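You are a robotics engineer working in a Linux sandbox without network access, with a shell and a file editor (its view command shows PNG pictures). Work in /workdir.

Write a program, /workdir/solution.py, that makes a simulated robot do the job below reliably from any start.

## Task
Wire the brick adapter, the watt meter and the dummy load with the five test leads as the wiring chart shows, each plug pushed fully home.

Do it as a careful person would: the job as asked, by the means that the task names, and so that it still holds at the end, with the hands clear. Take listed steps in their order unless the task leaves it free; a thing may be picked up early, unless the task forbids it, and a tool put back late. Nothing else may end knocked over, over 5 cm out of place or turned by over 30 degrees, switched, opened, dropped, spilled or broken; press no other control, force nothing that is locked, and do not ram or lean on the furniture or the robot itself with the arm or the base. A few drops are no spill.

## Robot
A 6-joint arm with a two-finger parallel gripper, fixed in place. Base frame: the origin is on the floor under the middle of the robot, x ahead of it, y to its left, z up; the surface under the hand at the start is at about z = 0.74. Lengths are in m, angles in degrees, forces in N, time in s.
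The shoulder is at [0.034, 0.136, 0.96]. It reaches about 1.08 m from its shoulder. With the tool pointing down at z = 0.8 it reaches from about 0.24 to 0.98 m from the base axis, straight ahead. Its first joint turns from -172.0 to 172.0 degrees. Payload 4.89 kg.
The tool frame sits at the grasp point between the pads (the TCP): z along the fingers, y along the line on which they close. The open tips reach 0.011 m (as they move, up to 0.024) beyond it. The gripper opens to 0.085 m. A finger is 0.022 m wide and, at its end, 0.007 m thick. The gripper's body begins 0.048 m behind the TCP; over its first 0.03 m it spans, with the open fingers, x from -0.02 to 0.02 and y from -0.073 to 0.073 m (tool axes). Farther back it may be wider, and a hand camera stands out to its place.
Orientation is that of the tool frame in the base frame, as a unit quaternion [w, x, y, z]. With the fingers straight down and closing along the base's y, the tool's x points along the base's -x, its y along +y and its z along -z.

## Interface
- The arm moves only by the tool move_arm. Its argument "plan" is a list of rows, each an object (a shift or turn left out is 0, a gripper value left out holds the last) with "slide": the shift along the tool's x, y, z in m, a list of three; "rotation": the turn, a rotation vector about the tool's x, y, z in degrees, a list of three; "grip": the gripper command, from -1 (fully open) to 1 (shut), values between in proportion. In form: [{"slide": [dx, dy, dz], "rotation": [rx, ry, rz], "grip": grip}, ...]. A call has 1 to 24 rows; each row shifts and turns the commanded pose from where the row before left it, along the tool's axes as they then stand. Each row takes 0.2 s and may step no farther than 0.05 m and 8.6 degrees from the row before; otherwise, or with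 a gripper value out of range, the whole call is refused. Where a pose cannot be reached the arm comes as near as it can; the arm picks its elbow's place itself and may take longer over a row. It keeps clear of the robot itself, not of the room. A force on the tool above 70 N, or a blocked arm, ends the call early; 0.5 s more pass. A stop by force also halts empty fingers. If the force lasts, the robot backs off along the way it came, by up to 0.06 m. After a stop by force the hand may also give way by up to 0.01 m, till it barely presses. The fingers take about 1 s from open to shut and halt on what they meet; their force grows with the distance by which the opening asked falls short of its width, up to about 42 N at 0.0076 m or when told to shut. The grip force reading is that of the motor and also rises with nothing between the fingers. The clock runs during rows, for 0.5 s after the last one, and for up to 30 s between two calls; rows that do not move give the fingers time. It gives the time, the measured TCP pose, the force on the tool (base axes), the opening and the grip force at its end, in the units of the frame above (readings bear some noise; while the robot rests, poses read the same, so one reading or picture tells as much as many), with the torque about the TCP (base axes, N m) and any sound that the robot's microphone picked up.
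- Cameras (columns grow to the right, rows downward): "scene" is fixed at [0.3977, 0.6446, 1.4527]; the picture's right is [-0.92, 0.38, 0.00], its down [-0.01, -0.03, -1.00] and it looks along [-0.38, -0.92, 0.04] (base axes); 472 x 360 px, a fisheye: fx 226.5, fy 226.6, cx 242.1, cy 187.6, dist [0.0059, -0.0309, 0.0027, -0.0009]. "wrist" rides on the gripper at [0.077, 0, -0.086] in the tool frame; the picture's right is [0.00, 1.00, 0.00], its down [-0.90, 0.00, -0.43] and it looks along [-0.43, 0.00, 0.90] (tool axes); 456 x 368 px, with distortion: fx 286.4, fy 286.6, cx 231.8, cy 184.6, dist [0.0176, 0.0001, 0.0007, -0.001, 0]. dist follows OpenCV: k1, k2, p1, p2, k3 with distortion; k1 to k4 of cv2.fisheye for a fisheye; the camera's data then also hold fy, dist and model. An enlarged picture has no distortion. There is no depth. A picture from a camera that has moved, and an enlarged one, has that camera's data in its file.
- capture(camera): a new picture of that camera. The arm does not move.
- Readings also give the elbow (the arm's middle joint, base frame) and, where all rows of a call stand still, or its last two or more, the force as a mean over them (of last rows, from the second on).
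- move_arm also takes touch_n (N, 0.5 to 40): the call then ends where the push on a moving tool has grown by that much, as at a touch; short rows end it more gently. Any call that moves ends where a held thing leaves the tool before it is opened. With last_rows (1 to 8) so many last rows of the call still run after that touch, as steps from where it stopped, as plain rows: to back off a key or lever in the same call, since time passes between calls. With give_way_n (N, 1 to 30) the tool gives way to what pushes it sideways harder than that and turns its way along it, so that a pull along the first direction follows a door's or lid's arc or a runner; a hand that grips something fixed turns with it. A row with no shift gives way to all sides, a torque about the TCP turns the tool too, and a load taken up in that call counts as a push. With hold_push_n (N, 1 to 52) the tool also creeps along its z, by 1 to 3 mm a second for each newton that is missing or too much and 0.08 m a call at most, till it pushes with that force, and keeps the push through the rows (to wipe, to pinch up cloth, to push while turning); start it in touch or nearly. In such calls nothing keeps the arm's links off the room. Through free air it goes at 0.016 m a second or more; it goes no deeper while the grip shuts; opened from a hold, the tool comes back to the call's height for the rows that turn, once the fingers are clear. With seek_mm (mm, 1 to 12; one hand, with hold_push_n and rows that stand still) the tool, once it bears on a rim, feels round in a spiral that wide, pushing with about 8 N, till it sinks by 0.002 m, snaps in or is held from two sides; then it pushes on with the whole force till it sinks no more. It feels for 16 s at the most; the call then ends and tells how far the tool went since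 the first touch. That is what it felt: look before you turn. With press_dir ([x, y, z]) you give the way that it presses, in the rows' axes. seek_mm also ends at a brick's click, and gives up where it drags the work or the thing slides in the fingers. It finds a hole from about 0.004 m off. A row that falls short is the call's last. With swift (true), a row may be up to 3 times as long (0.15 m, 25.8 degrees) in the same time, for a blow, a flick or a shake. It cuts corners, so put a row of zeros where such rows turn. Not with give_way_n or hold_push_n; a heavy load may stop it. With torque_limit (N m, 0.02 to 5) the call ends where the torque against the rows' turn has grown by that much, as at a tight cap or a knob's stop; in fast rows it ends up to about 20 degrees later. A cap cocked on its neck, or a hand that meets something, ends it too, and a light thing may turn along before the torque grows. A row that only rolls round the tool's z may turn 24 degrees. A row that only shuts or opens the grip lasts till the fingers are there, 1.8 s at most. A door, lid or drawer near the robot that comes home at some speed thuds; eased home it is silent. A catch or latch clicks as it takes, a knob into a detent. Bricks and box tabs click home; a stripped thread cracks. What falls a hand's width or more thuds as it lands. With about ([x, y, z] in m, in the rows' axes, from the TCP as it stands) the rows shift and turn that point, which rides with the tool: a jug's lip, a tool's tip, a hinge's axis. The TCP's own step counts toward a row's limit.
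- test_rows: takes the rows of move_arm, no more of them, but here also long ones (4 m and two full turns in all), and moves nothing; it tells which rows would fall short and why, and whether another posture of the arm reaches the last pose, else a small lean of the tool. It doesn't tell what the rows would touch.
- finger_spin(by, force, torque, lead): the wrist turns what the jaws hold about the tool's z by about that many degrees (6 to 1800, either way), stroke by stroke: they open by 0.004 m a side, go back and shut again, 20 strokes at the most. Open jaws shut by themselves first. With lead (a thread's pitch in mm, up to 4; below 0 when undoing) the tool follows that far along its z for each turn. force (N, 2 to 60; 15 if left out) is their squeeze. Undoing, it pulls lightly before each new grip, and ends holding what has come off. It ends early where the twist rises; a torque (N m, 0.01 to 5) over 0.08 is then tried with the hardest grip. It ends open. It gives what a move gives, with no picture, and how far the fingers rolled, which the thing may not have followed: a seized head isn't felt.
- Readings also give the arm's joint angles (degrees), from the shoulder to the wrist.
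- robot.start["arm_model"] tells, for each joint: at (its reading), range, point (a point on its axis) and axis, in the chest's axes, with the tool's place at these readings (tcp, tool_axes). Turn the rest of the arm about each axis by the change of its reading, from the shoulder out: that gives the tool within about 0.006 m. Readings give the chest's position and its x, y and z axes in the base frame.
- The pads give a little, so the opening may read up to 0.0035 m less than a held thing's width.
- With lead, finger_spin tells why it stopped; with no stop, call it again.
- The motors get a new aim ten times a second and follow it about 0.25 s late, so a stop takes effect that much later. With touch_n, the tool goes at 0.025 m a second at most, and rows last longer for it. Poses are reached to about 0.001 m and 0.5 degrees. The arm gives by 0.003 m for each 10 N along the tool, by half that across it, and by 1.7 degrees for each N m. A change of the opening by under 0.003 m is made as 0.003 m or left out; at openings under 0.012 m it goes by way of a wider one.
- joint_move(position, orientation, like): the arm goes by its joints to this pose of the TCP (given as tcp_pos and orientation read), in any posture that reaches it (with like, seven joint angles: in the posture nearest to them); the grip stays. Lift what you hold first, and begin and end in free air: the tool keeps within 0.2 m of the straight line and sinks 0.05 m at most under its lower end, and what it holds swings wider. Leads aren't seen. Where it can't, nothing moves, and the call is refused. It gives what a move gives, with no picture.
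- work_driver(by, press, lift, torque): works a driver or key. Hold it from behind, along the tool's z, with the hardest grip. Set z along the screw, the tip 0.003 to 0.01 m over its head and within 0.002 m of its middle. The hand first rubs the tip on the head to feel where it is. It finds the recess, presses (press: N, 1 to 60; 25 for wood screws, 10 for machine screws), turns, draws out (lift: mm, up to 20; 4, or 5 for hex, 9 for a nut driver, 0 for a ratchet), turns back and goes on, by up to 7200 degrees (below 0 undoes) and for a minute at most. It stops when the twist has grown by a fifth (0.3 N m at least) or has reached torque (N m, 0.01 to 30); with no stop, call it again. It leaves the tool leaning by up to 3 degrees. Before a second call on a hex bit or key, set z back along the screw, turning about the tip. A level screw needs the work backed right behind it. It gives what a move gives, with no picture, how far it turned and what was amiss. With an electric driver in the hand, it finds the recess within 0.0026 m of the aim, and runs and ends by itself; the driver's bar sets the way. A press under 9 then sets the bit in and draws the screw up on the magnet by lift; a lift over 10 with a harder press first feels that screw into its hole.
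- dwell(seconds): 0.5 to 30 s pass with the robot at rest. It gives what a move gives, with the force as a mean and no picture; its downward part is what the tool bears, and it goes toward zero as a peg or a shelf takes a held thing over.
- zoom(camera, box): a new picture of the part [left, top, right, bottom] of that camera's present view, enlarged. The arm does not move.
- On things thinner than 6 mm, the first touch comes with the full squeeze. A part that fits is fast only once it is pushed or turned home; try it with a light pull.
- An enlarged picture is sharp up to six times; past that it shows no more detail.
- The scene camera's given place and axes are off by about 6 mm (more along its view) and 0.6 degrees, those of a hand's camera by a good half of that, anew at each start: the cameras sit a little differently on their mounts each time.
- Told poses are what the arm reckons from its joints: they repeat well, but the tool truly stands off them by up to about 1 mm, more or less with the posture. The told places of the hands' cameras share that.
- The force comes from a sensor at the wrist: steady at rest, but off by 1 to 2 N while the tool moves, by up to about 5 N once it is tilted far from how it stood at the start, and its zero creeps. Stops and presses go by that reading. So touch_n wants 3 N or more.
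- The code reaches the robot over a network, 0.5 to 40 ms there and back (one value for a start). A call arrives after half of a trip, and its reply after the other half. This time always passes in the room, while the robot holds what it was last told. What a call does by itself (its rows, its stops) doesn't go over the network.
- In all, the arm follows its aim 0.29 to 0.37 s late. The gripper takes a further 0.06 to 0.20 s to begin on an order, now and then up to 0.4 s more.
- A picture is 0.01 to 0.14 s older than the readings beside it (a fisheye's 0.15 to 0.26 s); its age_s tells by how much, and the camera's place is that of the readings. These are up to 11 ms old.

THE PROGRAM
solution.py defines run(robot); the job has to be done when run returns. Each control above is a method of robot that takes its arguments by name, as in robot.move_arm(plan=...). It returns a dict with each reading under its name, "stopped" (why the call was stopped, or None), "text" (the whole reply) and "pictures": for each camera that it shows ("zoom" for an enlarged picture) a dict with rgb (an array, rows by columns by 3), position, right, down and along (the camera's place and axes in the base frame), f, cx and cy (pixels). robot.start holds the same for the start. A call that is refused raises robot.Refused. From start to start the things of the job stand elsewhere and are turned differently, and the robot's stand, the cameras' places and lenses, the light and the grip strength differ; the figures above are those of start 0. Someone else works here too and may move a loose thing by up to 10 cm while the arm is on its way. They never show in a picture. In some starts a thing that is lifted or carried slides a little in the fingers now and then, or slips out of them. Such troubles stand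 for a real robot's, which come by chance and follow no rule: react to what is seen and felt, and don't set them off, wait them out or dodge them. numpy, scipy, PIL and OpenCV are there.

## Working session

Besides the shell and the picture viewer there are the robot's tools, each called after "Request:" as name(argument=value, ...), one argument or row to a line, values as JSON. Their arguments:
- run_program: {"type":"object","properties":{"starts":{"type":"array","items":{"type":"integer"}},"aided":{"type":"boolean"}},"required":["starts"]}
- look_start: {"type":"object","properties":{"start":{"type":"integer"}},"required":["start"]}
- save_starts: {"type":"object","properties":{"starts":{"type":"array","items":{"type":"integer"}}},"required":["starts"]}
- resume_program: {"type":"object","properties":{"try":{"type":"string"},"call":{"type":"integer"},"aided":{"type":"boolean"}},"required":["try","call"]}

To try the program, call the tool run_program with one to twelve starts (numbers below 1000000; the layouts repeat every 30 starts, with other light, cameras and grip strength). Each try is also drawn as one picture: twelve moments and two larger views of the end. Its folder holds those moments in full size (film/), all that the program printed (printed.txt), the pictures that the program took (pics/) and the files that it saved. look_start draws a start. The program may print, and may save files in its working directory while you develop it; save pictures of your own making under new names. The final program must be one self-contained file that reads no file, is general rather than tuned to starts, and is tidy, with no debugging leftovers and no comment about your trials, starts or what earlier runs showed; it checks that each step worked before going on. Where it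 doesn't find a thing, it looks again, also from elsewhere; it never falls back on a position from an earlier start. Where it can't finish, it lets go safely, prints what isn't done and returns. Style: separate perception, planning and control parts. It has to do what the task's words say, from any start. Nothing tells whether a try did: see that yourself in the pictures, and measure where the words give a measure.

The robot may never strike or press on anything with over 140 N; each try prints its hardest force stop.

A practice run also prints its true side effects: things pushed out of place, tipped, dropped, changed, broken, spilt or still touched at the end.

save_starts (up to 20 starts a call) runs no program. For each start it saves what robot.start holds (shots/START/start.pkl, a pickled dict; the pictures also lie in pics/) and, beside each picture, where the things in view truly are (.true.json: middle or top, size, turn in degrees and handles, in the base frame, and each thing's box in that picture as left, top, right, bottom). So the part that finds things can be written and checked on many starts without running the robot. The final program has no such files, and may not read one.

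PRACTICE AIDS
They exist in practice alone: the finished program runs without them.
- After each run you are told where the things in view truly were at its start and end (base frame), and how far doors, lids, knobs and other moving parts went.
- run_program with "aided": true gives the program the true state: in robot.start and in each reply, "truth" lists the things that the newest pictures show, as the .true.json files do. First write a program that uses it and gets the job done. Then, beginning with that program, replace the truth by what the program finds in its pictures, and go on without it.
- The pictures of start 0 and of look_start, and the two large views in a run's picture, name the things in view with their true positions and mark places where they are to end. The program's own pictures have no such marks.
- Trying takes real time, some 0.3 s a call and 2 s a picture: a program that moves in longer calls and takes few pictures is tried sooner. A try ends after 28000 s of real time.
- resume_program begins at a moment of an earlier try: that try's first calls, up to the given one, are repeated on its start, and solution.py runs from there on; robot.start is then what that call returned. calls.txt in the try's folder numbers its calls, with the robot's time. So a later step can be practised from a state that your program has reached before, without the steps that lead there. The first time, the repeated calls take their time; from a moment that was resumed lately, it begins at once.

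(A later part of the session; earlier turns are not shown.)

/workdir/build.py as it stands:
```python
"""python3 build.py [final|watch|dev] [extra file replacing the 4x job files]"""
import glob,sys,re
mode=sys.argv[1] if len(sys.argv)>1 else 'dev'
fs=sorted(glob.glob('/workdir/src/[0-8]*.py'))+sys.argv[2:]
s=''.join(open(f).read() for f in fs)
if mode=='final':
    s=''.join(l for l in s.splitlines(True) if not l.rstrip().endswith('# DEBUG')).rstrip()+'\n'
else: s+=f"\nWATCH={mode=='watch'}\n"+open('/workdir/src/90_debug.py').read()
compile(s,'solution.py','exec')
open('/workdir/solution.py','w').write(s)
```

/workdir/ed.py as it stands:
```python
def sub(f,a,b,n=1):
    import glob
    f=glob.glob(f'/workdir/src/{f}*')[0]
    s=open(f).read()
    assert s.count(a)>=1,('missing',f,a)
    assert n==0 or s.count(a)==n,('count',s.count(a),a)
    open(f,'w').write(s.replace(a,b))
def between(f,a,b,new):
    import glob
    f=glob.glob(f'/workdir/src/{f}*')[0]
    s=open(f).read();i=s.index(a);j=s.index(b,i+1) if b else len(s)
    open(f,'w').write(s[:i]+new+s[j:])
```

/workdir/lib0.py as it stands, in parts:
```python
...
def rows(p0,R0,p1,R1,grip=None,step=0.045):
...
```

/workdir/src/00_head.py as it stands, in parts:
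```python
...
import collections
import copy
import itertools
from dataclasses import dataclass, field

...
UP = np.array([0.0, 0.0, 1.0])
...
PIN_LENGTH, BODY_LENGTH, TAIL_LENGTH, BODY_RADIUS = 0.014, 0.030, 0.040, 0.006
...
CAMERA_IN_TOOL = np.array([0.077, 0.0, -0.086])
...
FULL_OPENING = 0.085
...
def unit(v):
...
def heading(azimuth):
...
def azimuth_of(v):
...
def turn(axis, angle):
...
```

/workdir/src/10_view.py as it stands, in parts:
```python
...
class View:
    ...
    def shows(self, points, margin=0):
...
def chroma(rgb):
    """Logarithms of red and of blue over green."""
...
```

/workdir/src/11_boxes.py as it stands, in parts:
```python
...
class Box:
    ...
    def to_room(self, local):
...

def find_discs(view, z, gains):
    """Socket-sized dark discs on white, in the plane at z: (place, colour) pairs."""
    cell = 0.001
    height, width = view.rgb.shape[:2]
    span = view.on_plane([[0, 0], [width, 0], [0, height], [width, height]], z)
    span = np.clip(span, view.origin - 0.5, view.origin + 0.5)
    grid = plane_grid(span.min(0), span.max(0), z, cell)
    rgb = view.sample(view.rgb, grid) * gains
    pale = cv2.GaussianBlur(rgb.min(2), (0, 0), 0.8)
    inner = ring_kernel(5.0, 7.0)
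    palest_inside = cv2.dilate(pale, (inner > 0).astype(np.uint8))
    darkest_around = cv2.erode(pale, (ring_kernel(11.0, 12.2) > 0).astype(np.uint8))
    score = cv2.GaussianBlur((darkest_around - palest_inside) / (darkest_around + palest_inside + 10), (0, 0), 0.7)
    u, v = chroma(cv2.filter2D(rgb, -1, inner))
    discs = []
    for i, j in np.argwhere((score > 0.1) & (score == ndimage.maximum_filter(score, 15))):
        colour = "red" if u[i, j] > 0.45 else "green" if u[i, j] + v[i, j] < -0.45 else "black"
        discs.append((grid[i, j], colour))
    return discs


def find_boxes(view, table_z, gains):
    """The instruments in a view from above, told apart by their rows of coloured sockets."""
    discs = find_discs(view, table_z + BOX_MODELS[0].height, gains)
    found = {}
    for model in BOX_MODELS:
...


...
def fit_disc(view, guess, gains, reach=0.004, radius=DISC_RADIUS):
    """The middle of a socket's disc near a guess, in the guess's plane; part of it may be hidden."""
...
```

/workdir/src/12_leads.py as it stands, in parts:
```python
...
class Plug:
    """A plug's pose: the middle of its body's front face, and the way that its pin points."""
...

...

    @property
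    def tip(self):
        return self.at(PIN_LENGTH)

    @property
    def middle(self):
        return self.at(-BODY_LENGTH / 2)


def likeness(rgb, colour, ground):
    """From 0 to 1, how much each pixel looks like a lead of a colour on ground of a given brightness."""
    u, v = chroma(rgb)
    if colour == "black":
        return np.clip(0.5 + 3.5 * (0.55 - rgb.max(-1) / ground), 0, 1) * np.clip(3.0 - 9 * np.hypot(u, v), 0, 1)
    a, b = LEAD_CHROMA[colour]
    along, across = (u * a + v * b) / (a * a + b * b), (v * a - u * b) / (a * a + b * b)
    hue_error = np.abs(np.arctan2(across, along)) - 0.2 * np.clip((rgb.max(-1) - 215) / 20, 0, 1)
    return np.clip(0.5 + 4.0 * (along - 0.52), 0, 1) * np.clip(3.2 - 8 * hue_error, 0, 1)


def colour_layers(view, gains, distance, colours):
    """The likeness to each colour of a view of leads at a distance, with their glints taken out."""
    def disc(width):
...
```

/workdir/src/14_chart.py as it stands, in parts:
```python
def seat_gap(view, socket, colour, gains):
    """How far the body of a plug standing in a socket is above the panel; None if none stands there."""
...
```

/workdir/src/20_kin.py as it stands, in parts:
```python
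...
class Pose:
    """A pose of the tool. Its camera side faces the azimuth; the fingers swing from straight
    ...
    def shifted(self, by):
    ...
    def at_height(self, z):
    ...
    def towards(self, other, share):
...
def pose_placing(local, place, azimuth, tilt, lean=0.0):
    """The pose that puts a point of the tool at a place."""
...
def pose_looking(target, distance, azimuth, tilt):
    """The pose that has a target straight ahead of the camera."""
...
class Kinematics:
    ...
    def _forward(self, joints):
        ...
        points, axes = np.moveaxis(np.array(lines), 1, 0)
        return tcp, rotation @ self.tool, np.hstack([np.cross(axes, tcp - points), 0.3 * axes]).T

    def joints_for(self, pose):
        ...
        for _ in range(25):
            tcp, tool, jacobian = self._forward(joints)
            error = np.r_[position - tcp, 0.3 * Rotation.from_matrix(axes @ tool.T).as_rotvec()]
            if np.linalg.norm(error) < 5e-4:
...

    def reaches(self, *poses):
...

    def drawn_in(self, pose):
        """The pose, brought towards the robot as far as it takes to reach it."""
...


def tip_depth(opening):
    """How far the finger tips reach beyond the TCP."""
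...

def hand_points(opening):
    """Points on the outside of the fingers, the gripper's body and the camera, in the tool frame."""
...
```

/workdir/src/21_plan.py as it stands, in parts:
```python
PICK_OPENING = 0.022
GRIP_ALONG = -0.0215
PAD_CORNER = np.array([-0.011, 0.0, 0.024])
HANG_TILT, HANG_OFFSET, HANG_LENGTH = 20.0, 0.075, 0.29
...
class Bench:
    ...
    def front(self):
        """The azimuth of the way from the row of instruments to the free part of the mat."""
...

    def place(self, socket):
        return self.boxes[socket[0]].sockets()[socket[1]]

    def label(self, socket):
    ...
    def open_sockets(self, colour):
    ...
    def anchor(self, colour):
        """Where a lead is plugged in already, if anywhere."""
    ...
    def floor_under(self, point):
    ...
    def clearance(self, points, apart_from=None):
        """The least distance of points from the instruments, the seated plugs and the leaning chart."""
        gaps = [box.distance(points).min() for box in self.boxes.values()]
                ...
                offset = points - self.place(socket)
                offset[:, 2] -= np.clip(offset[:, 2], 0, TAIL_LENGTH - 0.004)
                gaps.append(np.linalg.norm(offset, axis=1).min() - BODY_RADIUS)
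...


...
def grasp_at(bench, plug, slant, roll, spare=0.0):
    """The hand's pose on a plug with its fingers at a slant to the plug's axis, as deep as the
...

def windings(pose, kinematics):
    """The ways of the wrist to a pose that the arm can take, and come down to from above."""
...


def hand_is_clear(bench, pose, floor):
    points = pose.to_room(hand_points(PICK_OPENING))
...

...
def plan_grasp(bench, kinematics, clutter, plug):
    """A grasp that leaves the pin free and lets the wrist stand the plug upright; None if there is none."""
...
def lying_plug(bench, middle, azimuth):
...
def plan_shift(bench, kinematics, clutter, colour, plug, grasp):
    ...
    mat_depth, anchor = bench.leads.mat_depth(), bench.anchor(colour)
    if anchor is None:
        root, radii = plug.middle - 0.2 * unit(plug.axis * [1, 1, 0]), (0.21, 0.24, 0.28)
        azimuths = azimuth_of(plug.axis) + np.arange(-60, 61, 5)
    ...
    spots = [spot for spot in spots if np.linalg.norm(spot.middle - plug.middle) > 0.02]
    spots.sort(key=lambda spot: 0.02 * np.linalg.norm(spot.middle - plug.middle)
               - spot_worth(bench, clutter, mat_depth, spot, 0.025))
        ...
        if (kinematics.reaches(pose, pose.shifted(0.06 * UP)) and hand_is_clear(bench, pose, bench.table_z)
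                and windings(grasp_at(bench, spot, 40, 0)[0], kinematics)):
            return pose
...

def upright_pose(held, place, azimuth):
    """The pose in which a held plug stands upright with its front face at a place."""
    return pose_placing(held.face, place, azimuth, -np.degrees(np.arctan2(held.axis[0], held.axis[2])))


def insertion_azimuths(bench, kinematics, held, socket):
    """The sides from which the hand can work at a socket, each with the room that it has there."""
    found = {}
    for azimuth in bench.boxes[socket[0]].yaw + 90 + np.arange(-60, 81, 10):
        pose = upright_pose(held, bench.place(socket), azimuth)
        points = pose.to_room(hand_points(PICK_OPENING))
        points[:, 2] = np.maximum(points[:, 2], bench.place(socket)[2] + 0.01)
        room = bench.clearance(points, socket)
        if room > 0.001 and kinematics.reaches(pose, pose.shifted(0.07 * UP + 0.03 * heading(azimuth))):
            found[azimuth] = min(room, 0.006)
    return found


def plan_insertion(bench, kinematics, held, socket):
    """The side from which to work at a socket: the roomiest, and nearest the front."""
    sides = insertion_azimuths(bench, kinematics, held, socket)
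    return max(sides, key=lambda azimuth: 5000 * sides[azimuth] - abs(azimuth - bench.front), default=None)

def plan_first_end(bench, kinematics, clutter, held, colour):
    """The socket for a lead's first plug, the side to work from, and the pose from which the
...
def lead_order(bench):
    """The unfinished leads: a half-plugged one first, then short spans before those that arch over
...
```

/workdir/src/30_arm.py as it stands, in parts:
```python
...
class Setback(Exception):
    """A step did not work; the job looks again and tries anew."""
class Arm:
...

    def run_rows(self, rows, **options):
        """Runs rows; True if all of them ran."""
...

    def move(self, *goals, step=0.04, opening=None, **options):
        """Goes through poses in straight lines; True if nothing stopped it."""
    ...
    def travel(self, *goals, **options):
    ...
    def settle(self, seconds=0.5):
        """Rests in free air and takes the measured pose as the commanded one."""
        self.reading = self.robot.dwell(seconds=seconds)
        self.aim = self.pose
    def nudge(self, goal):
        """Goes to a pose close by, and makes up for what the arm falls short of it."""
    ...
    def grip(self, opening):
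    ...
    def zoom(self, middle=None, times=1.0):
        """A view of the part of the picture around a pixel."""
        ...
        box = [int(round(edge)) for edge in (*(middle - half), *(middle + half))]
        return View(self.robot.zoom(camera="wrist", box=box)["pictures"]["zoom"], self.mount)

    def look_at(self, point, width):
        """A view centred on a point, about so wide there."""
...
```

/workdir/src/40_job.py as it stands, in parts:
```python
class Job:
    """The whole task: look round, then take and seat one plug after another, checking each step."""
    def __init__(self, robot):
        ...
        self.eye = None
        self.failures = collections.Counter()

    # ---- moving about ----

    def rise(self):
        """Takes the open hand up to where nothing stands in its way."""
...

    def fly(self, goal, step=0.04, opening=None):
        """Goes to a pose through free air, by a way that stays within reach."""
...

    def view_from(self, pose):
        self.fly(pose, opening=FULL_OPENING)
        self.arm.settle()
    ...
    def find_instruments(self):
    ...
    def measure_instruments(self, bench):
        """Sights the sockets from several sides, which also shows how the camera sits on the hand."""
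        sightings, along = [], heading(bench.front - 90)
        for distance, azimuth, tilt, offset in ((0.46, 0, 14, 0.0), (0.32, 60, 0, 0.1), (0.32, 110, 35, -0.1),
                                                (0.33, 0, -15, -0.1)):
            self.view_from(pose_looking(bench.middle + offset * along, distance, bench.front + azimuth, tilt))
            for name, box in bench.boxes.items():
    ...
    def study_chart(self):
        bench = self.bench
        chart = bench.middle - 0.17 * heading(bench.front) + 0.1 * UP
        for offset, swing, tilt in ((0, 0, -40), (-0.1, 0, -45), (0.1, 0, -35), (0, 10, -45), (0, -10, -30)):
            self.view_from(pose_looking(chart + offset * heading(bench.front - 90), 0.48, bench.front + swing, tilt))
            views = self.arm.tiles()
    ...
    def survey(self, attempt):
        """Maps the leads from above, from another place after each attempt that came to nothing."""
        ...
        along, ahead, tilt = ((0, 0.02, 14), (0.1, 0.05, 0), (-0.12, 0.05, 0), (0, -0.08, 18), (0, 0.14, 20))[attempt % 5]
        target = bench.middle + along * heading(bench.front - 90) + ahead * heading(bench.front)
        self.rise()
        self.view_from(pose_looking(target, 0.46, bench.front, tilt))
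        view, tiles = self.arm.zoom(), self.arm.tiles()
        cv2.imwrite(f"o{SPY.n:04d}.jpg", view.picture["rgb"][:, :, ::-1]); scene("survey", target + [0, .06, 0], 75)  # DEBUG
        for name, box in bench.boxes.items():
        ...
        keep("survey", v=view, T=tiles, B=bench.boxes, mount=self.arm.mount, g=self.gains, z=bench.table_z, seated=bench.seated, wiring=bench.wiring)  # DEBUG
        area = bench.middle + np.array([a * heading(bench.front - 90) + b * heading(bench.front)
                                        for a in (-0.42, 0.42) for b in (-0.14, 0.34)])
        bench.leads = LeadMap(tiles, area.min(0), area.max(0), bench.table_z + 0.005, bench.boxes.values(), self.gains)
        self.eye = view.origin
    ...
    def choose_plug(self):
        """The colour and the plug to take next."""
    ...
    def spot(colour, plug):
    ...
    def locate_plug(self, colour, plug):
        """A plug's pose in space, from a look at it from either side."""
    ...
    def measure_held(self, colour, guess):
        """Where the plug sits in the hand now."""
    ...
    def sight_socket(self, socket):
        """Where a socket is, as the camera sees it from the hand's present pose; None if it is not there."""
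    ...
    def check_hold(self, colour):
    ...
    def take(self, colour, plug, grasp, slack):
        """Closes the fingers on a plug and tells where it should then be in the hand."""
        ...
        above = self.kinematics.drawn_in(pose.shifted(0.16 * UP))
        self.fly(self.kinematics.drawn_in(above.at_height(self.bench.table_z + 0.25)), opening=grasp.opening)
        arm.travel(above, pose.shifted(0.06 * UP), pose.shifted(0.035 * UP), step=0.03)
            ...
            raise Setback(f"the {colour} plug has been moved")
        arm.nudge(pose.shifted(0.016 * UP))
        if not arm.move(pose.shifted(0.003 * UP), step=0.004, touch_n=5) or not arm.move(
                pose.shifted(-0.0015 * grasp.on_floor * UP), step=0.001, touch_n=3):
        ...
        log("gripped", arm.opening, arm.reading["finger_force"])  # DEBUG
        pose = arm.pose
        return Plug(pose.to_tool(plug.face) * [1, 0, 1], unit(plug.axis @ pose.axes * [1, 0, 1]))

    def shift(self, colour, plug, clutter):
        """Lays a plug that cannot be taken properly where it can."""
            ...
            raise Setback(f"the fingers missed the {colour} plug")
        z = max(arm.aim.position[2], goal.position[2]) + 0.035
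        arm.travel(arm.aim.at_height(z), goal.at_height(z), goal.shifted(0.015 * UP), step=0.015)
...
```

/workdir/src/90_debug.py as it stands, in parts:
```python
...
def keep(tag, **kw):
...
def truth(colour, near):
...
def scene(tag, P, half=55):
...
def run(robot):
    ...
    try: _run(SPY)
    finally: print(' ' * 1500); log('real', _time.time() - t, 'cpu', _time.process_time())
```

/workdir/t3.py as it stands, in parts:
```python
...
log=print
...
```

```bash
cd /workdir && python3 - <<'E'
from ed import *
sub('00','import copy\n','import copy\nimport functools\n')
# --- kinematics
sub('20','''        return tcp, rotation @ self.tool, np.hstack([np.cross(axes, tcp - points), 0.3 * axes]).T
''','''        return tcp, rotation @ self.tool, points, axes
''')
sub('20','''            tcp, tool, jacobian = self._forward(joints)
''','''            tcp, tool, points, lines = self._forward(joints)
            jacobian = np.hstack([np.cross(lines, tcp - points), 0.3 * lines]).T
''')
sub('20','''    def drawn_in(self, pose):''','''    def spine(self, pose):
        """Points along the middle of the forearm and the wrist, for a pose within reach."""
        _, _, points, axes = self._forward(self.joints_for(pose))
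        elbow, first, second, flange = points[3:]
        third = second + axes[5] * ((flange - second) @ axes[5])
        links = [np.linspace(a - 0.025 * unit(b - a), b, 2 + int(np.linalg.norm(b - a) / 0.012))
                 for a, b in itertools.pairwise((elbow, first, second, third, flange))]
        return self.chest + np.vstack(links) @ self.chest_axes

    def drawn_in(self, pose):''')
between('20','def hand_points',None,'''@functools.cache
def hand_points(opening):
    """Points on the outside of the fingers, the gripper's body and the camera, in the tool frame."""
    w, tip = opening / 2, tip_depth(opening)
    profile = np.array([(0.011, w, tip), (0.011, w + 0.007, tip), (0.011, w + 0.012, tip - 0.012),
                        (0.011, w + 0.016, tip - 0.036), (0.014, w + 0.031, tip - 0.048),
                        (0.014, 0.067, -0.066), (0.02, 0.067, -0.078), (0.02, 0.035, -0.095)])
    edge = np.vstack([np.linspace(a, b, 7) for a, b in itertools.pairwise(profile)])
    fingers = [edge * [sx, sy, 1] for sx in (-1, 0, 1) for sy in (-1, 1)]
    pads = list(itertools.product((-0.011, 0.011), (-w, w), tip - np.linspace(0, 0.05, 9)))
    palm = list(itertools.product((-0.02, 0.02), np.linspace(-0.05, 0.05, 11), np.linspace(-0.048, -0.078, 4)))
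    body = [0.039 * heading(a) + z * UP for a in range(0, 360, 15) for z in np.linspace(-0.088, -0.14, 7)]
    camera = CAMERA_IN_TOOL + list(itertools.product((-0.02, 0.0, 0.028), (-0.02, 0.0, 0.02), (-0.035, -0.01, 0.01)))
    return np.vstack(fingers + [pads, palm, body, camera])


''')
# --- planning
sub('21','PICK_OPENING = 0.022\n','PICK_OPENING = 0.022\nLINK_RADIUS = 0.045\n')
between('21','    @property\n    def middle','    def place(','''    def __post_init__(self):
        """Notes the middle of the row of instruments, and the azimuth of the way from there to the front."""
        places = np.array([box.origin for box in self.boxes.values()])
        self.middle = places.mean(0)
        across = np.linalg.svd((places - self.middle)[:, :2])[2][1]
        facing = sum(heading(box.yaw + 90)[:2] for box in self.boxes.values())
        self.front = azimuth_of(across * np.sign(across @ facing)) % 360

    def point(self, along, ahead):
        """The point at the panels' height so far along the row and so far in front of it."""
        return self.middle + along * heading(self.front - 90) + ahead * heading(self.front)

    def is_in_front(self, point):
        return (point - self.middle) @ heading(self.front) > 0.035 and self.floor_under(point) == self.table_z

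''')
sub('21','np.clip(offset[:, 2], 0, TAIL_LENGTH - 0.004)','np.clip(offset[:, 2], 0, TAIL_LENGTH + 0.012)')
sub('21','''the seated plugs and the leaning chart."""''','''the leaning chart, and the seated
        plugs with the stiff first bit of their cables."""''')
between('21','def windings','def hand_is_clear','''def arm_can_work(bench, kinematics, pose):
    """Whether the arm can come down to a pose, with its forearm and wrist clear of everything."""
    return (kinematics.reaches(pose, pose.shifted(0.06 * UP))
            and bench.clearance(kinematics.spine(pose)) > LINK_RADIUS + 0.002)


def windings(bench, kinematics, pose):
    """The ways of the wrist to a pose that the arm can take."""
    poses = [Pose(pose.position, pose.azimuth % 360 + extra, pose.tilt, pose.lean) for extra in (0, 360)]
    return [wound for wound in poses if wound.azimuth < 400 and arm_can_work(bench, kinematics, wound)]


''')
sub('21','windings(pose, kinematics)','windings(bench, kinematics, pose)',2)
sub('21','windings(grasp_at(bench, spot, 40, 0)[0], kinematics)','windings(bench, kinematics, grasp_at(bench, spot, 40, 0)[0])',2)
between('21','    if anchor is None:\n        root, radii','    spots.sort(','''    root, farthest = (plug.middle - 0.2 * unit(plug.axis * [1, 1, 0]), 0.7) if anchor is None else (anchor, 0.255)
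    places = [bench.point(along, ahead) for along in np.arange(-0.36, 0.37, 0.02) for ahead in np.arange(0.08, 0.25, 0.02)]
    spots = [lying_plug(bench, place, azimuth_of(place - root)) for place in places
             if 0.21 < np.linalg.norm((place - root)[:2]) < farthest and np.linalg.norm((place - plug.middle)[:2]) > 0.02]
''')
between('21','def upright_pose','def plan_insertion','''def upright_pose(held, place, azimuth):
    """The pose in which a held plug stands upright with its front face at a place."""
    return pose_placing(held.tip, place - PIN_LENGTH * UP, azimuth, -np.degrees(np.arctan2(held.axis[0], held.axis[2])))


def insertion_azimuths(bench, kinematics, held, socket):
    """The sides from which the hand can work at a socket, each with the room that it has there."""
    found = {}
    for azimuth in bench.boxes[socket[0]].yaw + 90 + np.arange(-60, 81, 10):
        pose = upright_pose(held, bench.place(socket), azimuth)
        points = pose.to_room(hand_points(PICK_OPENING))
        points[:, 2] = np.maximum(points[:, 2], bench.place(socket)[2] + 0.01)
        room = bench.clearance(points, socket)
        among_cables = any(np.linalg.norm((pose.to_room(CAMERA_IN_TOOL) - bench.place(other))[:2]) < 0.07
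                           for other in bench.seated)
        if (room > 0.001 and not among_cables and arm_can_work(bench, kinematics, pose)
                and kinematics.reaches(pose.shifted(0.07 * UP + 0.03 * heading(azimuth)))):
            found[azimuth] = min(room, 0.006)
    return found


''')
# --- arm
between('30','    def run_rows','    def move(','''    @property
    def holding(self):
        return 0.002 < self.opening < 0.016 and self.reading["finger_force"] > 8

    def call(self, control, **arguments):
        try:
            return getattr(self.robot, control)(**arguments)
        except self.robot.Refused as refusal:
            raise Setback(f"{control} was refused: {refusal}") from refusal

    def run_rows(self, rows, **options):
        """Runs rows; True if all of them ran."""
        for first in range(0, len(rows), 24):
            self.reading = self.call("move_arm", plan=rows[first:first + 24], **options)
            if "heard" in self.reading: log("   heard", self.reading["heard"])  # DEBUG
            if self.reading["stopped"]:
                log("   stop:", self.reading["stopped"], self.reading["tcp_pos"], self.reading["force"])  # DEBUG
                self.aim = self.pose
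                return False
        return True

''')
sub('30','self.robot.dwell(seconds=seconds)','self.call("dwell", seconds=seconds)')
sub('30','self.robot.zoom(camera="wrist", box=box)','self.call("zoom", camera="wrist", box=box)')
# --- job
sub('40','''        self.failures = collections.Counter()
''','''        self.failures = collections.Counter()
        self.trail = []
''')
between('40','    def fly(','    def view_from','''    def way_to(self, goal):
        """A way through free air to a pose that stays within reach."""
        way = [self.arm.aim.towards(goal, share) for share in np.linspace(0, 1, 7)[1:]]
        return [goal] if self.kinematics.reaches(*way) else [self.kinematics.drawn_in(pose) for pose in way]

    def haul(self, *way, step=0.02):
        """Carries the held plug along a way, and notes it as the way back."""
        self.arm.travel(*way, step=step)
        self.trail += way
        if not self.arm.holding:
            raise Setback("the plug has slipped out of the fingers")

''')
sub('40','self.fly(pose, opening=FULL_OPENING)','self.arm.travel(*self.way_to(pose), opening=FULL_OPENING)')
sub('40','''        sightings, along = [], heading(bench.front - 90)
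''','''        sightings = []
''')
sub('40','bench.middle + offset * along','bench.point(offset, 0)')
sub('40','''        chart = bench.middle - 0.17 * heading(bench.front) + 0.1 * UP
''','')
sub('40','chart + offset * heading(bench.front - 90)','bench.point(offset, -0.17) + 0.1 * UP')
sub('40','''        target = bench.middle + along * heading(bench.front - 90) + ahead * heading(bench.front)
''','')
sub('40','pose_looking(target, 0.46, bench.front, tilt)','pose_looking(bench.point(along, ahead), 0.46, bench.front, tilt)')
sub('40','target + [0, .06, 0]','bench.point(0, .08)')
between('40','        area = bench.middle','        bench.leads = ','''        area = np.array([bench.point(along, ahead) for along in (-0.42, 0.42) for ahead in (-0.14, 0.34)])
''')
sub('40','self.fly(self.kinematics.drawn_in(above.at_height(self.bench.table_z + 0.25)), opening=grasp.opening)','arm.travel(*self.way_to(above.at_height(self.bench.table_z + 0.25)), opening=grasp.opening)')
sub('40','''        arm.nudge(pose.shifted(0.016 * UP))
''','''        if not arm.move(pose.shifted(0.018 * UP), step=0.005, touch_n=10):
            raise Setback(f"the hand met something on its way to the {colour} plug")
        arm.nudge(pose.shifted(0.016 * UP))
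''')
sub('40','''        pose = arm.pose
        return Plug(pose.to_tool''','''        pose = arm.pose
        self.trail = [pose]
        return Plug(pose.to_tool''')
between('40','        z = max(arm.aim.position[2]',None,'''        z = goal.position[2] + 0.04 if bench.is_in_front(plug.middle) else bench.middle[2] + 0.17
        z = max(z, arm.aim.position[2] + 0.03)
        self.haul(self.kinematics.drawn_in(arm.aim.at_height(z)), step=0.015)
        self.haul(*self.way_to(goal.at_height(z)), step=0.015)
        self.set_down(goal)

    def set_down(self, pose):
        if self.arm.move(pose.shifted(0.025 * UP), step=0.015):
            self.arm.move(pose.shifted(0.001 * UP), step=0.003, touch_n=5)
        self.arm.grip(PICK_OPENING)

    def give_up_hold(self):
        """Takes a held plug back the way it came and lays it down there; empty fingers just open."""
        trail, self.trail = self.trail, []
        if self.arm.holding and trail:
            self.arm.move(self.arm.pose.shifted(0.015 * UP), *trail[:0:-1], step=0.02)
            self.set_down(trail[0])
        elif self.arm.opening < PICK_OPENING - 0.004:
            self.arm.grip(PICK_OPENING)

    # ---- seating a plug ----

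    def carry(self, colour, plug, held, clutter):
        """Brings a plug upright over its socket; gives the socket and the side that the hand is on."""
        arm, bench, start = self.arm, self.bench, self.arm.aim
        if bench.anchor(colour) is None:
            plan = plan_first_end(bench, self.kinematics, clutter, held, colour)
            if plan is None:
                raise Setback(f"no socket for the {colour} lead is within reach")
            socket, azimuth, hang = plan
            drawn = start.shifted(-0.12 * heading(start.azimuth)).at_height(bench.table_z + 0.3)
            self.haul(start.shifted(0.06 * UP), self.kinematics.drawn_in(drawn), step=0.025)
            self.haul(*self.way_to(hang.shifted(0.05 * UP)), step=0.025)
            self.haul(hang, step=0.015)
            arm.settle(1.0)
            scene("hang", hang.position - .2 * UP, 75)  # DEBUG
            self.haul(hang.shifted(-0.06 * UP))
        else:
            socket, = bench.open_sockets(colour)
            azimuth = plan_insertion(bench, self.kinematics, held, socket)
            if azimuth is None:
                raise Setback(f"{bench.label(socket)} is out of reach")
            inward = unit((bench.anchor(colour) - start.position) * [1, 1, 0])
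            z = bench.middle[2] + (0.09 if bench.is_in_front(plug.middle) else 0.18)
            self.haul(start.shifted(0.04 * UP), self.kinematics.drawn_in(start.shifted(0.02 * inward).at_height(z)))
        home = upright_pose(held, bench.place(socket), azimuth)
        self.haul(*self.way_to(home.shifted(0.07 * UP + 0.03 * heading(azimuth))), home.shifted(0.06 * UP))
        arm.settle()
        scene("hover", home.position, 55)  # DEBUG
        return socket, azimuth

    def line_up(self, colour, held, socket, azimuth):
        """Looks at the plug and at its socket; gives the plug in the hand and the pose in which
        the tip of its pin is in the mouth of the socket."""
        held, place = self.measure_held(colour, held), self.sight_socket(socket)
        if place is None:
            return held, None
        mouth = upright_pose(held, place + PIN_LENGTH * UP, azimuth)
        if not -60 < mouth.tilt < -15 or not self.kinematics.reaches(mouth):
            raise Setback(f"the {colour} plug has turned in the fingers")
        return held, mouth

    def enter(self, colour, held, socket, azimuth):
        """Feels the pin into the socket; gives the pose at its mouth and the free hand's force reading."""
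        arm = self.arm
        held, mouth = self.line_up(colour, held, socket, azimuth)
        if mouth is None:
            raise Setback(f"{self.bench.label(socket)} is not where it was seen")
        arm.travel(mouth.shifted(0.035 * UP), step=0.01)
        for offset in ((-0.4, 0), (-1.4, 0), (0.6, 0), (-0.4, 0.9), (-0.4, -0.9), (-2.5, 0), (1.7, 0)):
            arm.travel(mouth.shifted(0.008 * UP), step=0.008)
            arm.settle()
            free = arm.force
            held, seen = self.line_up(colour, held, socket, azimuth)
            mouth = seen or mouth
            target = mouth.shifted(0.001 * turn(UP, azimuth) @ [*offset, 0])
            arm.nudge(target.shifted(0.002 * UP))
            for _ in range(8):
                error, push = target.position - arm.pose.position, arm.force - free
                log("  feel", (-error * 1000).round(1), push)  # DEBUG
                if error[2] > 0.0045:
                    log("entered", offset)  # DEBUG
                    return mouth, free
                if push[2] > 9:
                    break
                aside = 0.6 * error if push[2] < 2 and error[2] < 0.001 else 0.00015 * push
                arm.travel(arm.aim.shifted([*aside[:2], -0.0022]), step=0.0012)
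            log("missed", offset, (-error * 1000).round(1)); keep("touch", v=arm.look_at(mouth.to_room(held.tip), .03), S=mouth.to_room(held.tip), P=arm.pose, held=held, mount=arm.mount, g=self.gains)  # DEBUG
        raise Setback(f"the {colour} plug did not find the hole of {self.bench.label(socket)}")

    def push_down(self, free, limit, lowest):
        """Pushes down, yielding sideways, till the plug snaps in, the push reaches a limit or the
        hand a height; then eases off and lets go. True if the plug snapped in."""
        arm, snapped = self.arm, False
        for _ in range(18):
            push = arm.force - free
            log("  push", round((arm.pose.position[2] - lowest) * 1000, 1), push)  # DEBUG
            if snapped or push[2] > limit or arm.pose.position[2] < lowest:
                break
            arm.move(arm.aim.shifted([*(0.00012 * push[:2]), -0.003]), step=0.002)
            snapped = "snap" in str(arm.reading.get("heard"))
        self.trail = []
        arm.move(arm.pose.shifted(-0.0015 * UP), step=0.004)
        arm.grip(PICK_OPENING - 0.002)
        arm.move(arm.aim.shifted(-0.035 * arm.aim.axes[:, 2]), step=0.012)
        return snapped

    def press_shoulder(self, colour, socket, gap):
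        """Shuts the fingers on a standing plug's sleeve and bears on its body, where they cannot slide."""
        arm, azimuth = self.arm, self.bench.boxes[socket[0]].yaw + 90
        shoulder = self.bench.place(socket) + (gap + BODY_LENGTH) * UP
        pose = pose_placing(PAD_CORNER * UP, shoulder + 0.004 * UP, azimuth, -18)
        arm.travel(*self.way_to(pose.shifted(0.015 * UP + 0.03 * heading(azimuth))), step=0.02, opening=PICK_OPENING)
        arm.travel(pose, step=0.005, touch_n=12)
        arm.grip(0.0)
        arm.settle()
        log("SHOULDER", gap, arm.opening)  # DEBUG
        if not arm.holding:
            del self.bench.seated[socket]
            raise Setback(f"the {colour} plug has come out of {self.bench.label(socket)}")
        return self.push_down(arm.force, 50, pose.position[2] - gap - 0.01)

    def inspect(self, colour, socket):
        """How far a plug stands above its panel; None if it is not seen there."""
        place = self.bench.place(socket)
        view = self.arm.look_at(place + 0.018 * UP, 0.085)
        seen = fit_disc(view, place, self.gains)
        gap = seat_gap(view, place if seen is None else seen, colour, self.gains)
        log("GAP", colour, socket, gap, seen is not None, truth(colour, place + .013 * UP)); keep("seated", v=view, c=colour, S=place, mount=self.arm.mount, g=self.gains)  # DEBUG
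        return gap

    def push_home(self, colour, socket, mouth, free):
        arm = self.arm
        snapped = self.push_down(free, 32, mouth.position[2] - PIN_LENGTH - 0.001)
        self.bench.seated[socket] = colour
        gap = self.inspect(colour, socket)
        if not snapped:
            self.press_shoulder(colour, socket, 0.005 if gap is None else max(gap, 0.003))
        arm.move(self.kinematics.drawn_in(arm.aim.shifted(0.05 * UP + 0.045 * heading(arm.aim.azimuth))), step=0.02)

    # ---- the job ----

    def seat_next(self):
        colour, plug = self.choose_plug()
        self.failures[self.spot(colour, plug)] += 1
        clutter = self.bench.leads.clutter(colour)
        plug = self.locate_plug(colour, plug)
        grasp = plan_grasp(self.bench, self.kinematics, clutter, plug)
        if grasp is None:
            self.shift(colour, plug, clutter)
            return
        held = self.take(colour, plug, grasp, 0.003)
        self.check_hold(colour)
        socket, azimuth = self.carry(colour, plug, held, clutter)
        mouth, free = self.enter(colour, held, socket, azimuth)
        self.push_home(colour, socket, mouth, free)

    def check_all(self):
        """Looks at every plug from the front, and presses home any that stands proud."""
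        for name, box in self.bench.boxes.items():
            self.view_from(pose_looking(box.origin, 0.3, box.yaw + 90, -24))
            gaps = {socket: self.inspect(colour, socket) for socket, colour in self.bench.seated.items()
                    if socket[0] == name}
            for socket, gap in gaps.items():
                if gap is not None and gap > 0.002:
                    self.press_shoulder(self.bench.seated[socket], socket, gap)
                    self.arm.travel(*self.way_to(pose_looking(box.origin, 0.3, box.yaw + 90, -24)), step=0.02)

    def wire_up(self):
        setbacks = 0
        for _ in range(40):
            try:
                self.survey(setbacks)
                if not lead_order(self.bench):
                    self.check_all()
                    return
                self.seat_next()
                setbacks = 0
            except Setback as setback:
                log("SETBACK", setback)  # DEBUG
                setbacks += 1
                if setbacks == 7:
                    raise
                self.give_up_hold()
        raise Setback("too many tries were needed")

    def unfinished(self):
        if self.bench is None or self.bench.wiring is None:
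            return ["no lead is plugged in"]
        return [f"the {colour} lead is not in {self.bench.label(socket)}"
                for colour in self.bench.wiring for socket in self.bench.open_sockets(colour)]

    def run(self):
        try:
            self.find_instruments()
            self.study_chart()
            self.wire_up()
            print("All five leads are plugged in as the chart shows.")
        except Setback as setback:
            print(f"Stopped, since {setback}. Not done: {'; '.join(self.unfinished()) or 'the last check'}.")
        with contextlib.suppress(Setback):
            self.give_up_hold()
            self.rise()


def run(robot):
    Job(robot).run()
''')
sub('00','import copy\n','import contextlib\nimport copy\n')
sub('90',"print(' ' * 1500); ","print(' ' * 1000); ")
E
python3 --version; python3 build.py dev && cat t3.py | head -40
```

```text
Python 3.13.15
exec(open('dev.py').read())
log=print
kin=Kinematics(pickle.load(open('shots/10/start.pkl','rb')))
for s in (2,11,13,15,20,21):
    V=[View(load(f)) for f in zooms(f'006_start{s}')];g=grey_balance(V[0])
    w=read_chart([V[8],V[7]],g);print(s,read_chart.votes)
    if w: W=w
print(W)
for n,d in K('008_start10','survey')[0:4:3]:
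    b=Bench(unbox(d['B']),d['z'],W);T=[View(p,d['mount']) for p in d['T']];t=time.time()
    b.leads=LeadMap(T,b.middle+[-.42,-.14,0],b.middle+[.42,.34,0],d['z']+.005,b.boxes.values(),d['g']);print(b.front,time.time()-t,lead_order(b))
    for c in COLOURS:
        cl=b.leads.clutter(c)
        for p in b.leads.plugs(c):
            t=time.time();L=lying_plug(b,p.middle,azimuth_of(p.axis));G=plan_grasp(b,kin,cl,L);Pn=plan_pinch(b,kin,cl,L)
            print(c,p.middle[:2],round(p.score,2),G and G.pose.angles,Pn and Pn.pose.angles,Pn and not G and plan_shift(b,kin,cl,c,L,Pn),round(time.time()-t,2))
        if n=='0039': plan_first_end(b,kin,cl,Plug(np.array([.006,0,.038]),unit([.64,0,.77])),c)
```

```bash
cd /workdir && python3 - <<'E'
from ed import *
sub('11','''def find_discs(view, z, gains):''','''def disc_colour(rgb):
    u, v = chroma(rgb)
    return "red" if u > 0.45 else "green" if u + v < -0.45 else "black"


def find_discs(view, z, gains):''')
between('11','    u, v = chroma(cv2.filter2D(rgb, -1, inner))','def find_boxes','''    inside = cv2.filter2D(rgb, -1, inner)
    return [(grid[i, j], disc_colour(inside[i, j]))
            for i, j in np.argwhere((score > 0.1) & (score == ndimage.maximum_filter(score, 15)))]


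''')
E
python3 t3.py | tail -32; python3 build.py dev
```

```text
2 [31]
11 []
13 [32]
15 [18]
20 [25]
21 [13]
{'red': (('watt meter', 4), ('brick adapter', 1)), 'black': (('watt meter', 3), ('brick adapter', 0)), 'orange': (('dummy load', 0), ('watt meter', 2)), 'blue': (('dummy load', 1), ('watt meter', 1)), 'green': (('dummy load', 2), ('watt meter', 0))}
92.0252670275299 1.3797976970672607 ['red', 'black', 'green', 'blue', 'orange']
red [0.583  0.2612] 0.96 [180.      50.       0.0001] [180.      -0.       0.0001] False 0.01
red [0.955  0.2612] 0.96 [360.      50.      -0.0001] [360.      25.      -0.0001] False 0.02
black [0.518  0.1912] 0.94 [186.      50.       7.0001] [180.      -0.       0.0001] False 0.02
black [0.891  0.1862] 0.92 [354.      50.      -0.0001] [180.      -0.       0.0001] False 0.01
orange [0.6949 0.344 ] 0.92 None [168.      -0.       0.0001] Pose(position=array([0.5397, 0.3396, 0.7632]), azimuth=np.float64(173.94758776318133), tilt=np.float64(-6.94280935439538e-06), lean=np.float64(5.5587731952780865e-05)) 0.17
orange [1.064  0.2978] 0.92 [354.      50.      -0.0001] [354.      45.      -0.0001] False 0.03
blue [0.59   0.2052] 0.95 None [180.      -0.       0.0001] Pose(position=array([0.5411, 0.2996, 0.7632]), azimuth=np.float64(159.2325355105182), tilt=np.float64(-1.0124226653177386e-06), lean=np.float64(5.725998909548262e-05)) 0.17
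blue [0.962  0.2132] 0.93 [360.      50.       6.9999] [180.     -25.       0.0001] False 0.03
green [0.597  0.3138] 0.95 [186.      50.       0.0001] [186.       0.       0.0001] False 0.01
green [0.967  0.3601] 0.95 [366.      44.      -0.0001] [366.      25.      -0.0001] False 0.03
92.0252670275299 1.334284782409668 ['red', 'black', 'green', 'blue', 'orange']
red [0.9104 0.1943] 0.92 None [138.  -0.   0.] Pose(position=array([0.7616, 0.2874, 0.7632]), azimuth=np.float64(142.6534090130951), tilt=np.float64(-1.9909582265540144e-05), lean=np.float64(4.119757863614821e-05)) 0.31
red [0.86   0.0828] 0.88 None None None 0.05
black [0.519  0.1912] 0.93 [186.      50.       7.0001] [180.      -0.       0.0001] False 0.02
black [0.89   0.1862] 0.76 [354.      50.      -0.0001] [180.      -0.       0.0001] False 0.01
orange [0.695  0.3462] 0.94 [180.      38.       0.0001] [180.      -0.       0.0001] False 0.03
orange [1.0611 0.2993] 0.91 [348.      50.      -0.0001] [348.      45.      -0.0001] False 0.02
blue [0.9541 0.2011] 0.93 [348.      50.      -0.0001] [348.      25.      -0.0001] False 0.01
blue [0.583  0.2052] 0.92 None [180.      -0.       0.0001] Pose(position=array([0.5625, 0.2604, 0.7632]), azimuth=np.float64(165.96474592590252), tilt=np.float64(-1.0124226653177386e-06), lean=np.float64(5.725998910820485e-05)) 0.16
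green [0.5448 0.0949] 0.94 None None None 0.04
green [0.7678 0.2064] 0.91 None [84. -0. -0.] Pose(position=array([0.5803, 0.321 , 0.7632]), azimuth=np.float64(117.97227061648276), tilt=np.float64(-2.8367329431705708e-05), lean=np.float64(-7.999051653837107e-06)) 0.52
```

Request:
run_program(
  starts=[0,11,21],
  aided=true,
)

```text
start 0: the program ran to its end; ended at 778 s after 705 calls; force stops 0; side effects: tr black lead a on the floor; tr black lead b on the floor; picture: runs/011_start0/film.png
truly, at the start (base frame, m): red test lead middle [0.65, 0.158, 0.743]; red banana plug middle [0.837, 0.169, 0.746], turned 93.0 degrees; red banana plug middle [0.463, 0.147, 0.746], turned 93.0 degrees; black test lead middle [0.697, 0.074, 0.743]; black banana plug middle [0.884, 0.069, 0.746], turned 88.0 degrees; black banana plug middle [0.51, 0.079, 0.746], turned 88.0 degrees; orange test lead middle [0.659, 0.234, 0.743]; orange banana plug middle [0.846, 0.243, 0.746], turned 93.0 degrees; orange banana plug middle [0.473, 0.226, 0.746], turned 93.0 degrees; blue test lead middle [0.77, 0.131, 0.743]; blue banana plug middle [0.957, 0.124, 0.746], turned 88.0 degrees; blue banana plug middle [0.583, 0.138, 0.746], turned 88.0 degrees; green test lead middle [0.82, 0.206, 0.743]; green banana plug middle [1.006, 0.219, 0.746], turned 94.0 degrees; green banana plug middle [0.633, 0.192, 0.746], turned 94.0 degrees; dummy load middle [0.535, -0.031, 0.765], turned 179.0 degrees
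truly, at the end (base frame, m): red test lead middle [0.656, 0.152, 0.743]; red banana plug middle [0.841, 0.168, 0.746], turned 99.0 degrees; red banana plug middle [0.469, 0.144, 0.746], turned 94.0 degrees; orange test lead middle [0.423, -0.014, 0.741]; orange banana plug middle [0.382, -0.009, 0.569], turned -67.0 degrees; orange banana plug middle [0.5, 0.002, 0.804], turned 10.0 degrees; blue test lead middle [0.615, -0.024, 0.879]; blue banana plug middle [0.536, 0.002, 0.803], turned -115.0 degrees; blue banana plug middle [0.698, 0.026, 0.801], turned -30.0 degrees; green test lead middle [0.618, -0.042, 0.855]; green banana plug middle [0.57, 0.001, 0.803], turned -152.0 degrees; green banana plug middle [0.664, 0.034, 0.802], turned -9.0 degrees; brick adapter middle [0.905, -0.014, 0.765], turned 178.0 degrees; watt meter middle [0.727, -0.004, 0.764], turned 167.0 degrees; white round key middle [1.11, 0.215, 0.747], turned -180.0 degrees; menu key middle [1.12, 0.15, 0.747], turned 180.0 degrees
e, as far along as the tool got [0.4882, 0.1462, 0.7636] [-0.1, -0.7, -2.3]
[653 718s] down [185.  50.   0.] [-0.2 -0.3  1.7]
[654 719s] gripped 0.0112 42.2
[654 719s] SETBACK no socket for the red lead is within reach
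[668 733s] box brick adapter 0.8205 [0.1201 0.0012 0.    ] 12.0
[668 733s] orange [([0.323, -0.03], -102, 0.5)]
[674 741s] located orange [ 0.3904 -0.0159  0.732 ] 92 -84.2 0.42 ('err', array([0.1096, 0.0177, 0.074 ]), 11.0, 1)
[674 741s] SETBACK the orange plug is not where it was seen
[683 746s] box brick adapter 0.9865 [ 0.003  -0.0011  0.    ] 0.0
[683 746s] orange []
[683 746s] red [([0.469, 0.143], -174, 0.95), ([0.838, 0.167], 6, 0.91)]
[683 746s] black []
[689 755s] located red [0.8378 0.1683 0.7437] 9 0.1 0.87 ('err', array([0.0002, 0.0004, 0.0023]), 99.0, 90)
[698 768s]    stop: stopped in row 5: the force on the tool changed by as much as was asked; the commanded pose now lies on the row's line, as far along as the tool got [0.8248, 0.1665, 0.7644] [0.4, 2.4, 5.5]
[699 768s] down [ 9. 38. -0.] [-0.5  0.2  0.7]
[700 770s] gripped 0.0112 41.5
[700 770s] SETBACK no socket for the red lead is within reach
Stopped, since no socket for the red lead is within reach. Not done: the red lead is not in IN + of the watt meter; the red lead is not in 12 V of the brick adapter; the black lead is not in IN - of the watt meter; the black lead is not in GND of the brick adapter; the orange lead is not in OUT + of the watt meter.
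                                                                                                                                                                                                                                                                                                                                                                                                                                                                                                                                                                                                                                                                                                                                                                                                                                                                                                                                                                                                                                        
[705 778s] real 760.3954 cpu 86.6831

start 11: the program ran to its end; ended at 325 s after 242 calls; force stops 0; side effects: none; picture: runs/011_start11/film.png
truly, at the start (base frame, m): red test lead middle [0.718, 0.26, 0.743]; red banana plug middle [0.905, 0.26, 0.746], turned 90.0 degrees; black test lead middle [0.746, 0.177, 0.743]; orange test lead middle [0.829, 0.323, 0.743]; blue test lead middle [0.789, 0.245, 0.743]; green test lead middle [0.853, 0.195, 0.743]; green banana plug middle [0.667, 0.173, 0.746], turned 99.0 degrees; wiring chart middle [0.635, -0.12, 0.873], turned -176.0 degrees; dummy load middle [0.549, 0.098, 0.765], turned 180.0 degrees; watt meter middle [0.744, 0.072, 0.764], turned 174.0 degrees
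truly, at the end (base frame, m): black banana plug middle [0.932, 0.163, 0.746], turned 86.0 degrees; orange banana plug middle [1.014, 0.299, 0.746], turned 83.0 degrees; blue banana plug middle [0.975, 0.255, 0.746], turned 92.0 degrees; green test lead middle [0.854, 0.192, 0.743]; green banana plug middle [1.039, 0.215, 0.746], turned 102.0 degrees; menu key middle [1.12, 0.25, 0.747], turned 180.0 degrees; brick adapter middle [0.94, 0.066, 0.765], turned 180.0 degrees; shoulder key middle [1.15, 0.177, 0.747], turned 180.0 degrees; white round key middle [1.11, 0.315, 0.747], turned -180.0 degrees; menu key middle [1.175, 0.25, 0.747], turned 180.0 degrees; rumble motor middle [1.16, 0.105, 0.752], turned 180.0 degrees; orange round key middle [1.16, 0.315, 0.747], turned -180.0 degrees; shoulder key middle [1.23, 0.177, 0.747], turned 180.0 degrees; pink round key middle [1.21, 0.315, 0.747], turned -180.0 degrees; cross key middle [1.245, 0.25, 0.749], turned 180.0 degrees; rumble motor middle [1.23, 0.105, 0.752], turned 180.0 degrees
0.1 0.8]
[208 278s] gripped 0.0112 28.9
[208 278s] SETBACK no socket for the blue lead is within reach
[222 293s] red [([0.532, 0.262], 180, 0.96), ([0.904, 0.261], 0, 0.92)]
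[222 293s] black [([0.929, 0.164], -6, 0.95), ([0.558, 0.193], 174, 0.91), ([1.144, 0.179], 180, 0.62)]
[222 293s] green [([1.035, 0.215], 6, 0.94), ([0.666, 0.174], -174, 0.93)]
[222 293s] blue [([0.973, 0.256], 0, 0.93), ([0.6, 0.236], -174, 0.93)]
[228 303s] located green [1.0341 0.2145 0.7438] 7 -1.0 0.79 ('err', array([ 0.0029, -0.0007,  0.0023]), 96.0, 90)
[235 313s]    stop: stopped in row 5: the force on the tool changed by as much as was asked; the commanded pose now lies on the row's line, as far along as the tool got [1.0194, 0.2114, 0.7647] [2.4, 1.2, 2.6]
[236 314s] down [13. 43. -0.] [ 0.1 -0.5  0.6]
[237 316s] gripped 0.0112 28.5
[237 316s] SETBACK no socket for the green lead is within reach
Stopped, since no socket for the green lead is within reach. Not done: the red lead is not in IN + of the watt meter; the red lead is not in 12 V of the brick adapter; the black lead is not in IN - of the watt meter; the black lead is not in GND of the brick adapter; the orange lead is not in LOAD + of the dummy load; the orange lead is not in OUT + of the watt meter; the blue lead is not in LOAD - of the dummy load; the blue lead is not in OUT - of the watt meter; the green lead is not in SENSE of the dummy load; the green lead is not in SENSE of the watt meter.
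                                                                                                                                                                                                                                                                                                                                                                                                                                                                                                                                                                                                                                                                                                                                                                                                                                                                                                                                                                                                                                        
[242 325s] real 222.9152 cpu 34.1332

start 21: the program ran to its end; ended at 250 s after 215 calls; force stops 0; side effects: none; picture: runs/011_start21/film.png
truly, at the start (base frame, m): red test lead middle [0.711, 0.203, 0.743]; red banana plug middle [0.898, 0.2, 0.746], turned 89.0 degrees; red banana plug middle [0.524, 0.206, 0.746], turned 89.0 degrees; black test lead middle [0.785, 0.138, 0.743]; black banana plug middle [0.972, 0.126, 0.746], turned 82.0 degrees; black banana plug middle [0.598, 0.14, 0.746], turned 89.0 degrees; orange test lead middle [0.725, 0.282, 0.743]; orange banana plug middle [0.912, 0.281, 0.746], turned 90.0 degrees; orange banana plug middle [0.538, 0.282, 0.746], turned 90.0 degrees; blue test lead middle [0.877, 0.16, 0.743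]; blue banana plug middle [1.061, 0.128, 0.746], turned 79.0 degrees; blue banana plug middle [0.692, 0.192, 0.746], turned 80.0 degrees; green test lead middle [0.713, 0.239, 0.743]; green banana plug middle [0.9, 0.235, 0.746], turned 89.0 degrees; green banana plug middle [0.526, 0.243, 0.746], turned 89.0 degrees; dummy load middle [0.581, 0.041, 0.765], turned 175.0 degrees
truly, at the end (base frame, m): red test lead middle [0.71, 0.203, 0.743]; red banana plug middle [0.523, 0.205, 0.746], turned 89.0 degrees; black test lead middle [0.783, 0.143, 0.743]; black banana plug middle [0.598, 0.138, 0.746], turned 99.0 degrees; orange test lead middle [0.725, 0.282, 0.743]; orange banana plug middle [0.538, 0.282, 0.746], turned 90.0 degrees; blue test lead middle [0.877, 0.16, 0.743]; blue banana plug middle [0.692, 0.192, 0.746], turned 80.0 degrees; green test lead middle [0.711, 0.24, 0.743]; green banana plug middle [0.524, 0.241, 0.746], turned 90.0 degrees; watt meter middle [0.777, 0.046, 0.764], turned -171.0 degrees; brick adapter middle [0.952, 0.053, 0.765], turned 177.0 degrees; dummy load middle [0.581, 0.041, 0.765], turned 175.0 degrees; wiring chart middle [0.863, -0.174, 0.873], turned -173.0 degrees
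2
[169 187s] SETBACK no socket for the green lead is within reach
[183 201s] red [([0.522, 0.205], 180, 0.95), ([0.893, 0.199], 0, 0.8)]
[183 201s] black [([0.967, 0.125], -6, 0.84), ([0.598, 0.138], -168, 0.82)]
[183 201s] green [([0.523, 0.241], 180, 0.95), ([0.895, 0.234], 0, 0.91)]
[189 209s] located green [0.8936 0.2341 0.7455] -2 0.3 0.86 ('err', array([0.0024, 0.0009, 0.0005]), 88.0, 90)
[193 219s] SETBACK the green plug has been moved
[204 230s] box watt meter 0.5699 [-0.0077 -0.0434  0.    ] 38.0
[204 230s] box dummy load 0.3521 [ 0.032  -0.0017  0.    ] 0.0
[204 230s] red [([0.891, 0.198], 0, 0.84)]
[204 230s] black [([0.964, 0.124], -6, 0.87)]
[204 230s] green [([0.893, 0.234], 0, 0.9)]
[204 230s] blue [([1.058, 0.126], -12, 0.91)]
[210 238s] located red [0.8921 0.1984 0.7452] -1 0.2 0.86 ('err', array([0.0019, 0.0016, 0.0008]), 89.0, 90)
[214 248s] SETBACK the red plug has been moved
Stopped, since the red plug has been moved. Not done: the red lead is not in IN + of the watt meter; the red lead is not in 12 V of the brick adapter; the black lead is not in IN - of the watt meter; the black lead is not in GND of the brick adapter; the orange lead is not in LOAD + of the dummy load; the orange lead is not in OUT + of the watt meter; the blue lead is not in LOAD - of the dummy load; the blue lead is not in OUT - of the watt meter; the green lead is not in SENSE of the dummy load; the green lead is not in SENSE of the watt meter.
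                                                                                                                                                                                                                                                                                                                                                                                                                                                                                                                                                                                                                                                                                                                                                                                                                                                                                                                                                                                                                                        
[215 250s] real 174.4511 cpu 30.6249
```

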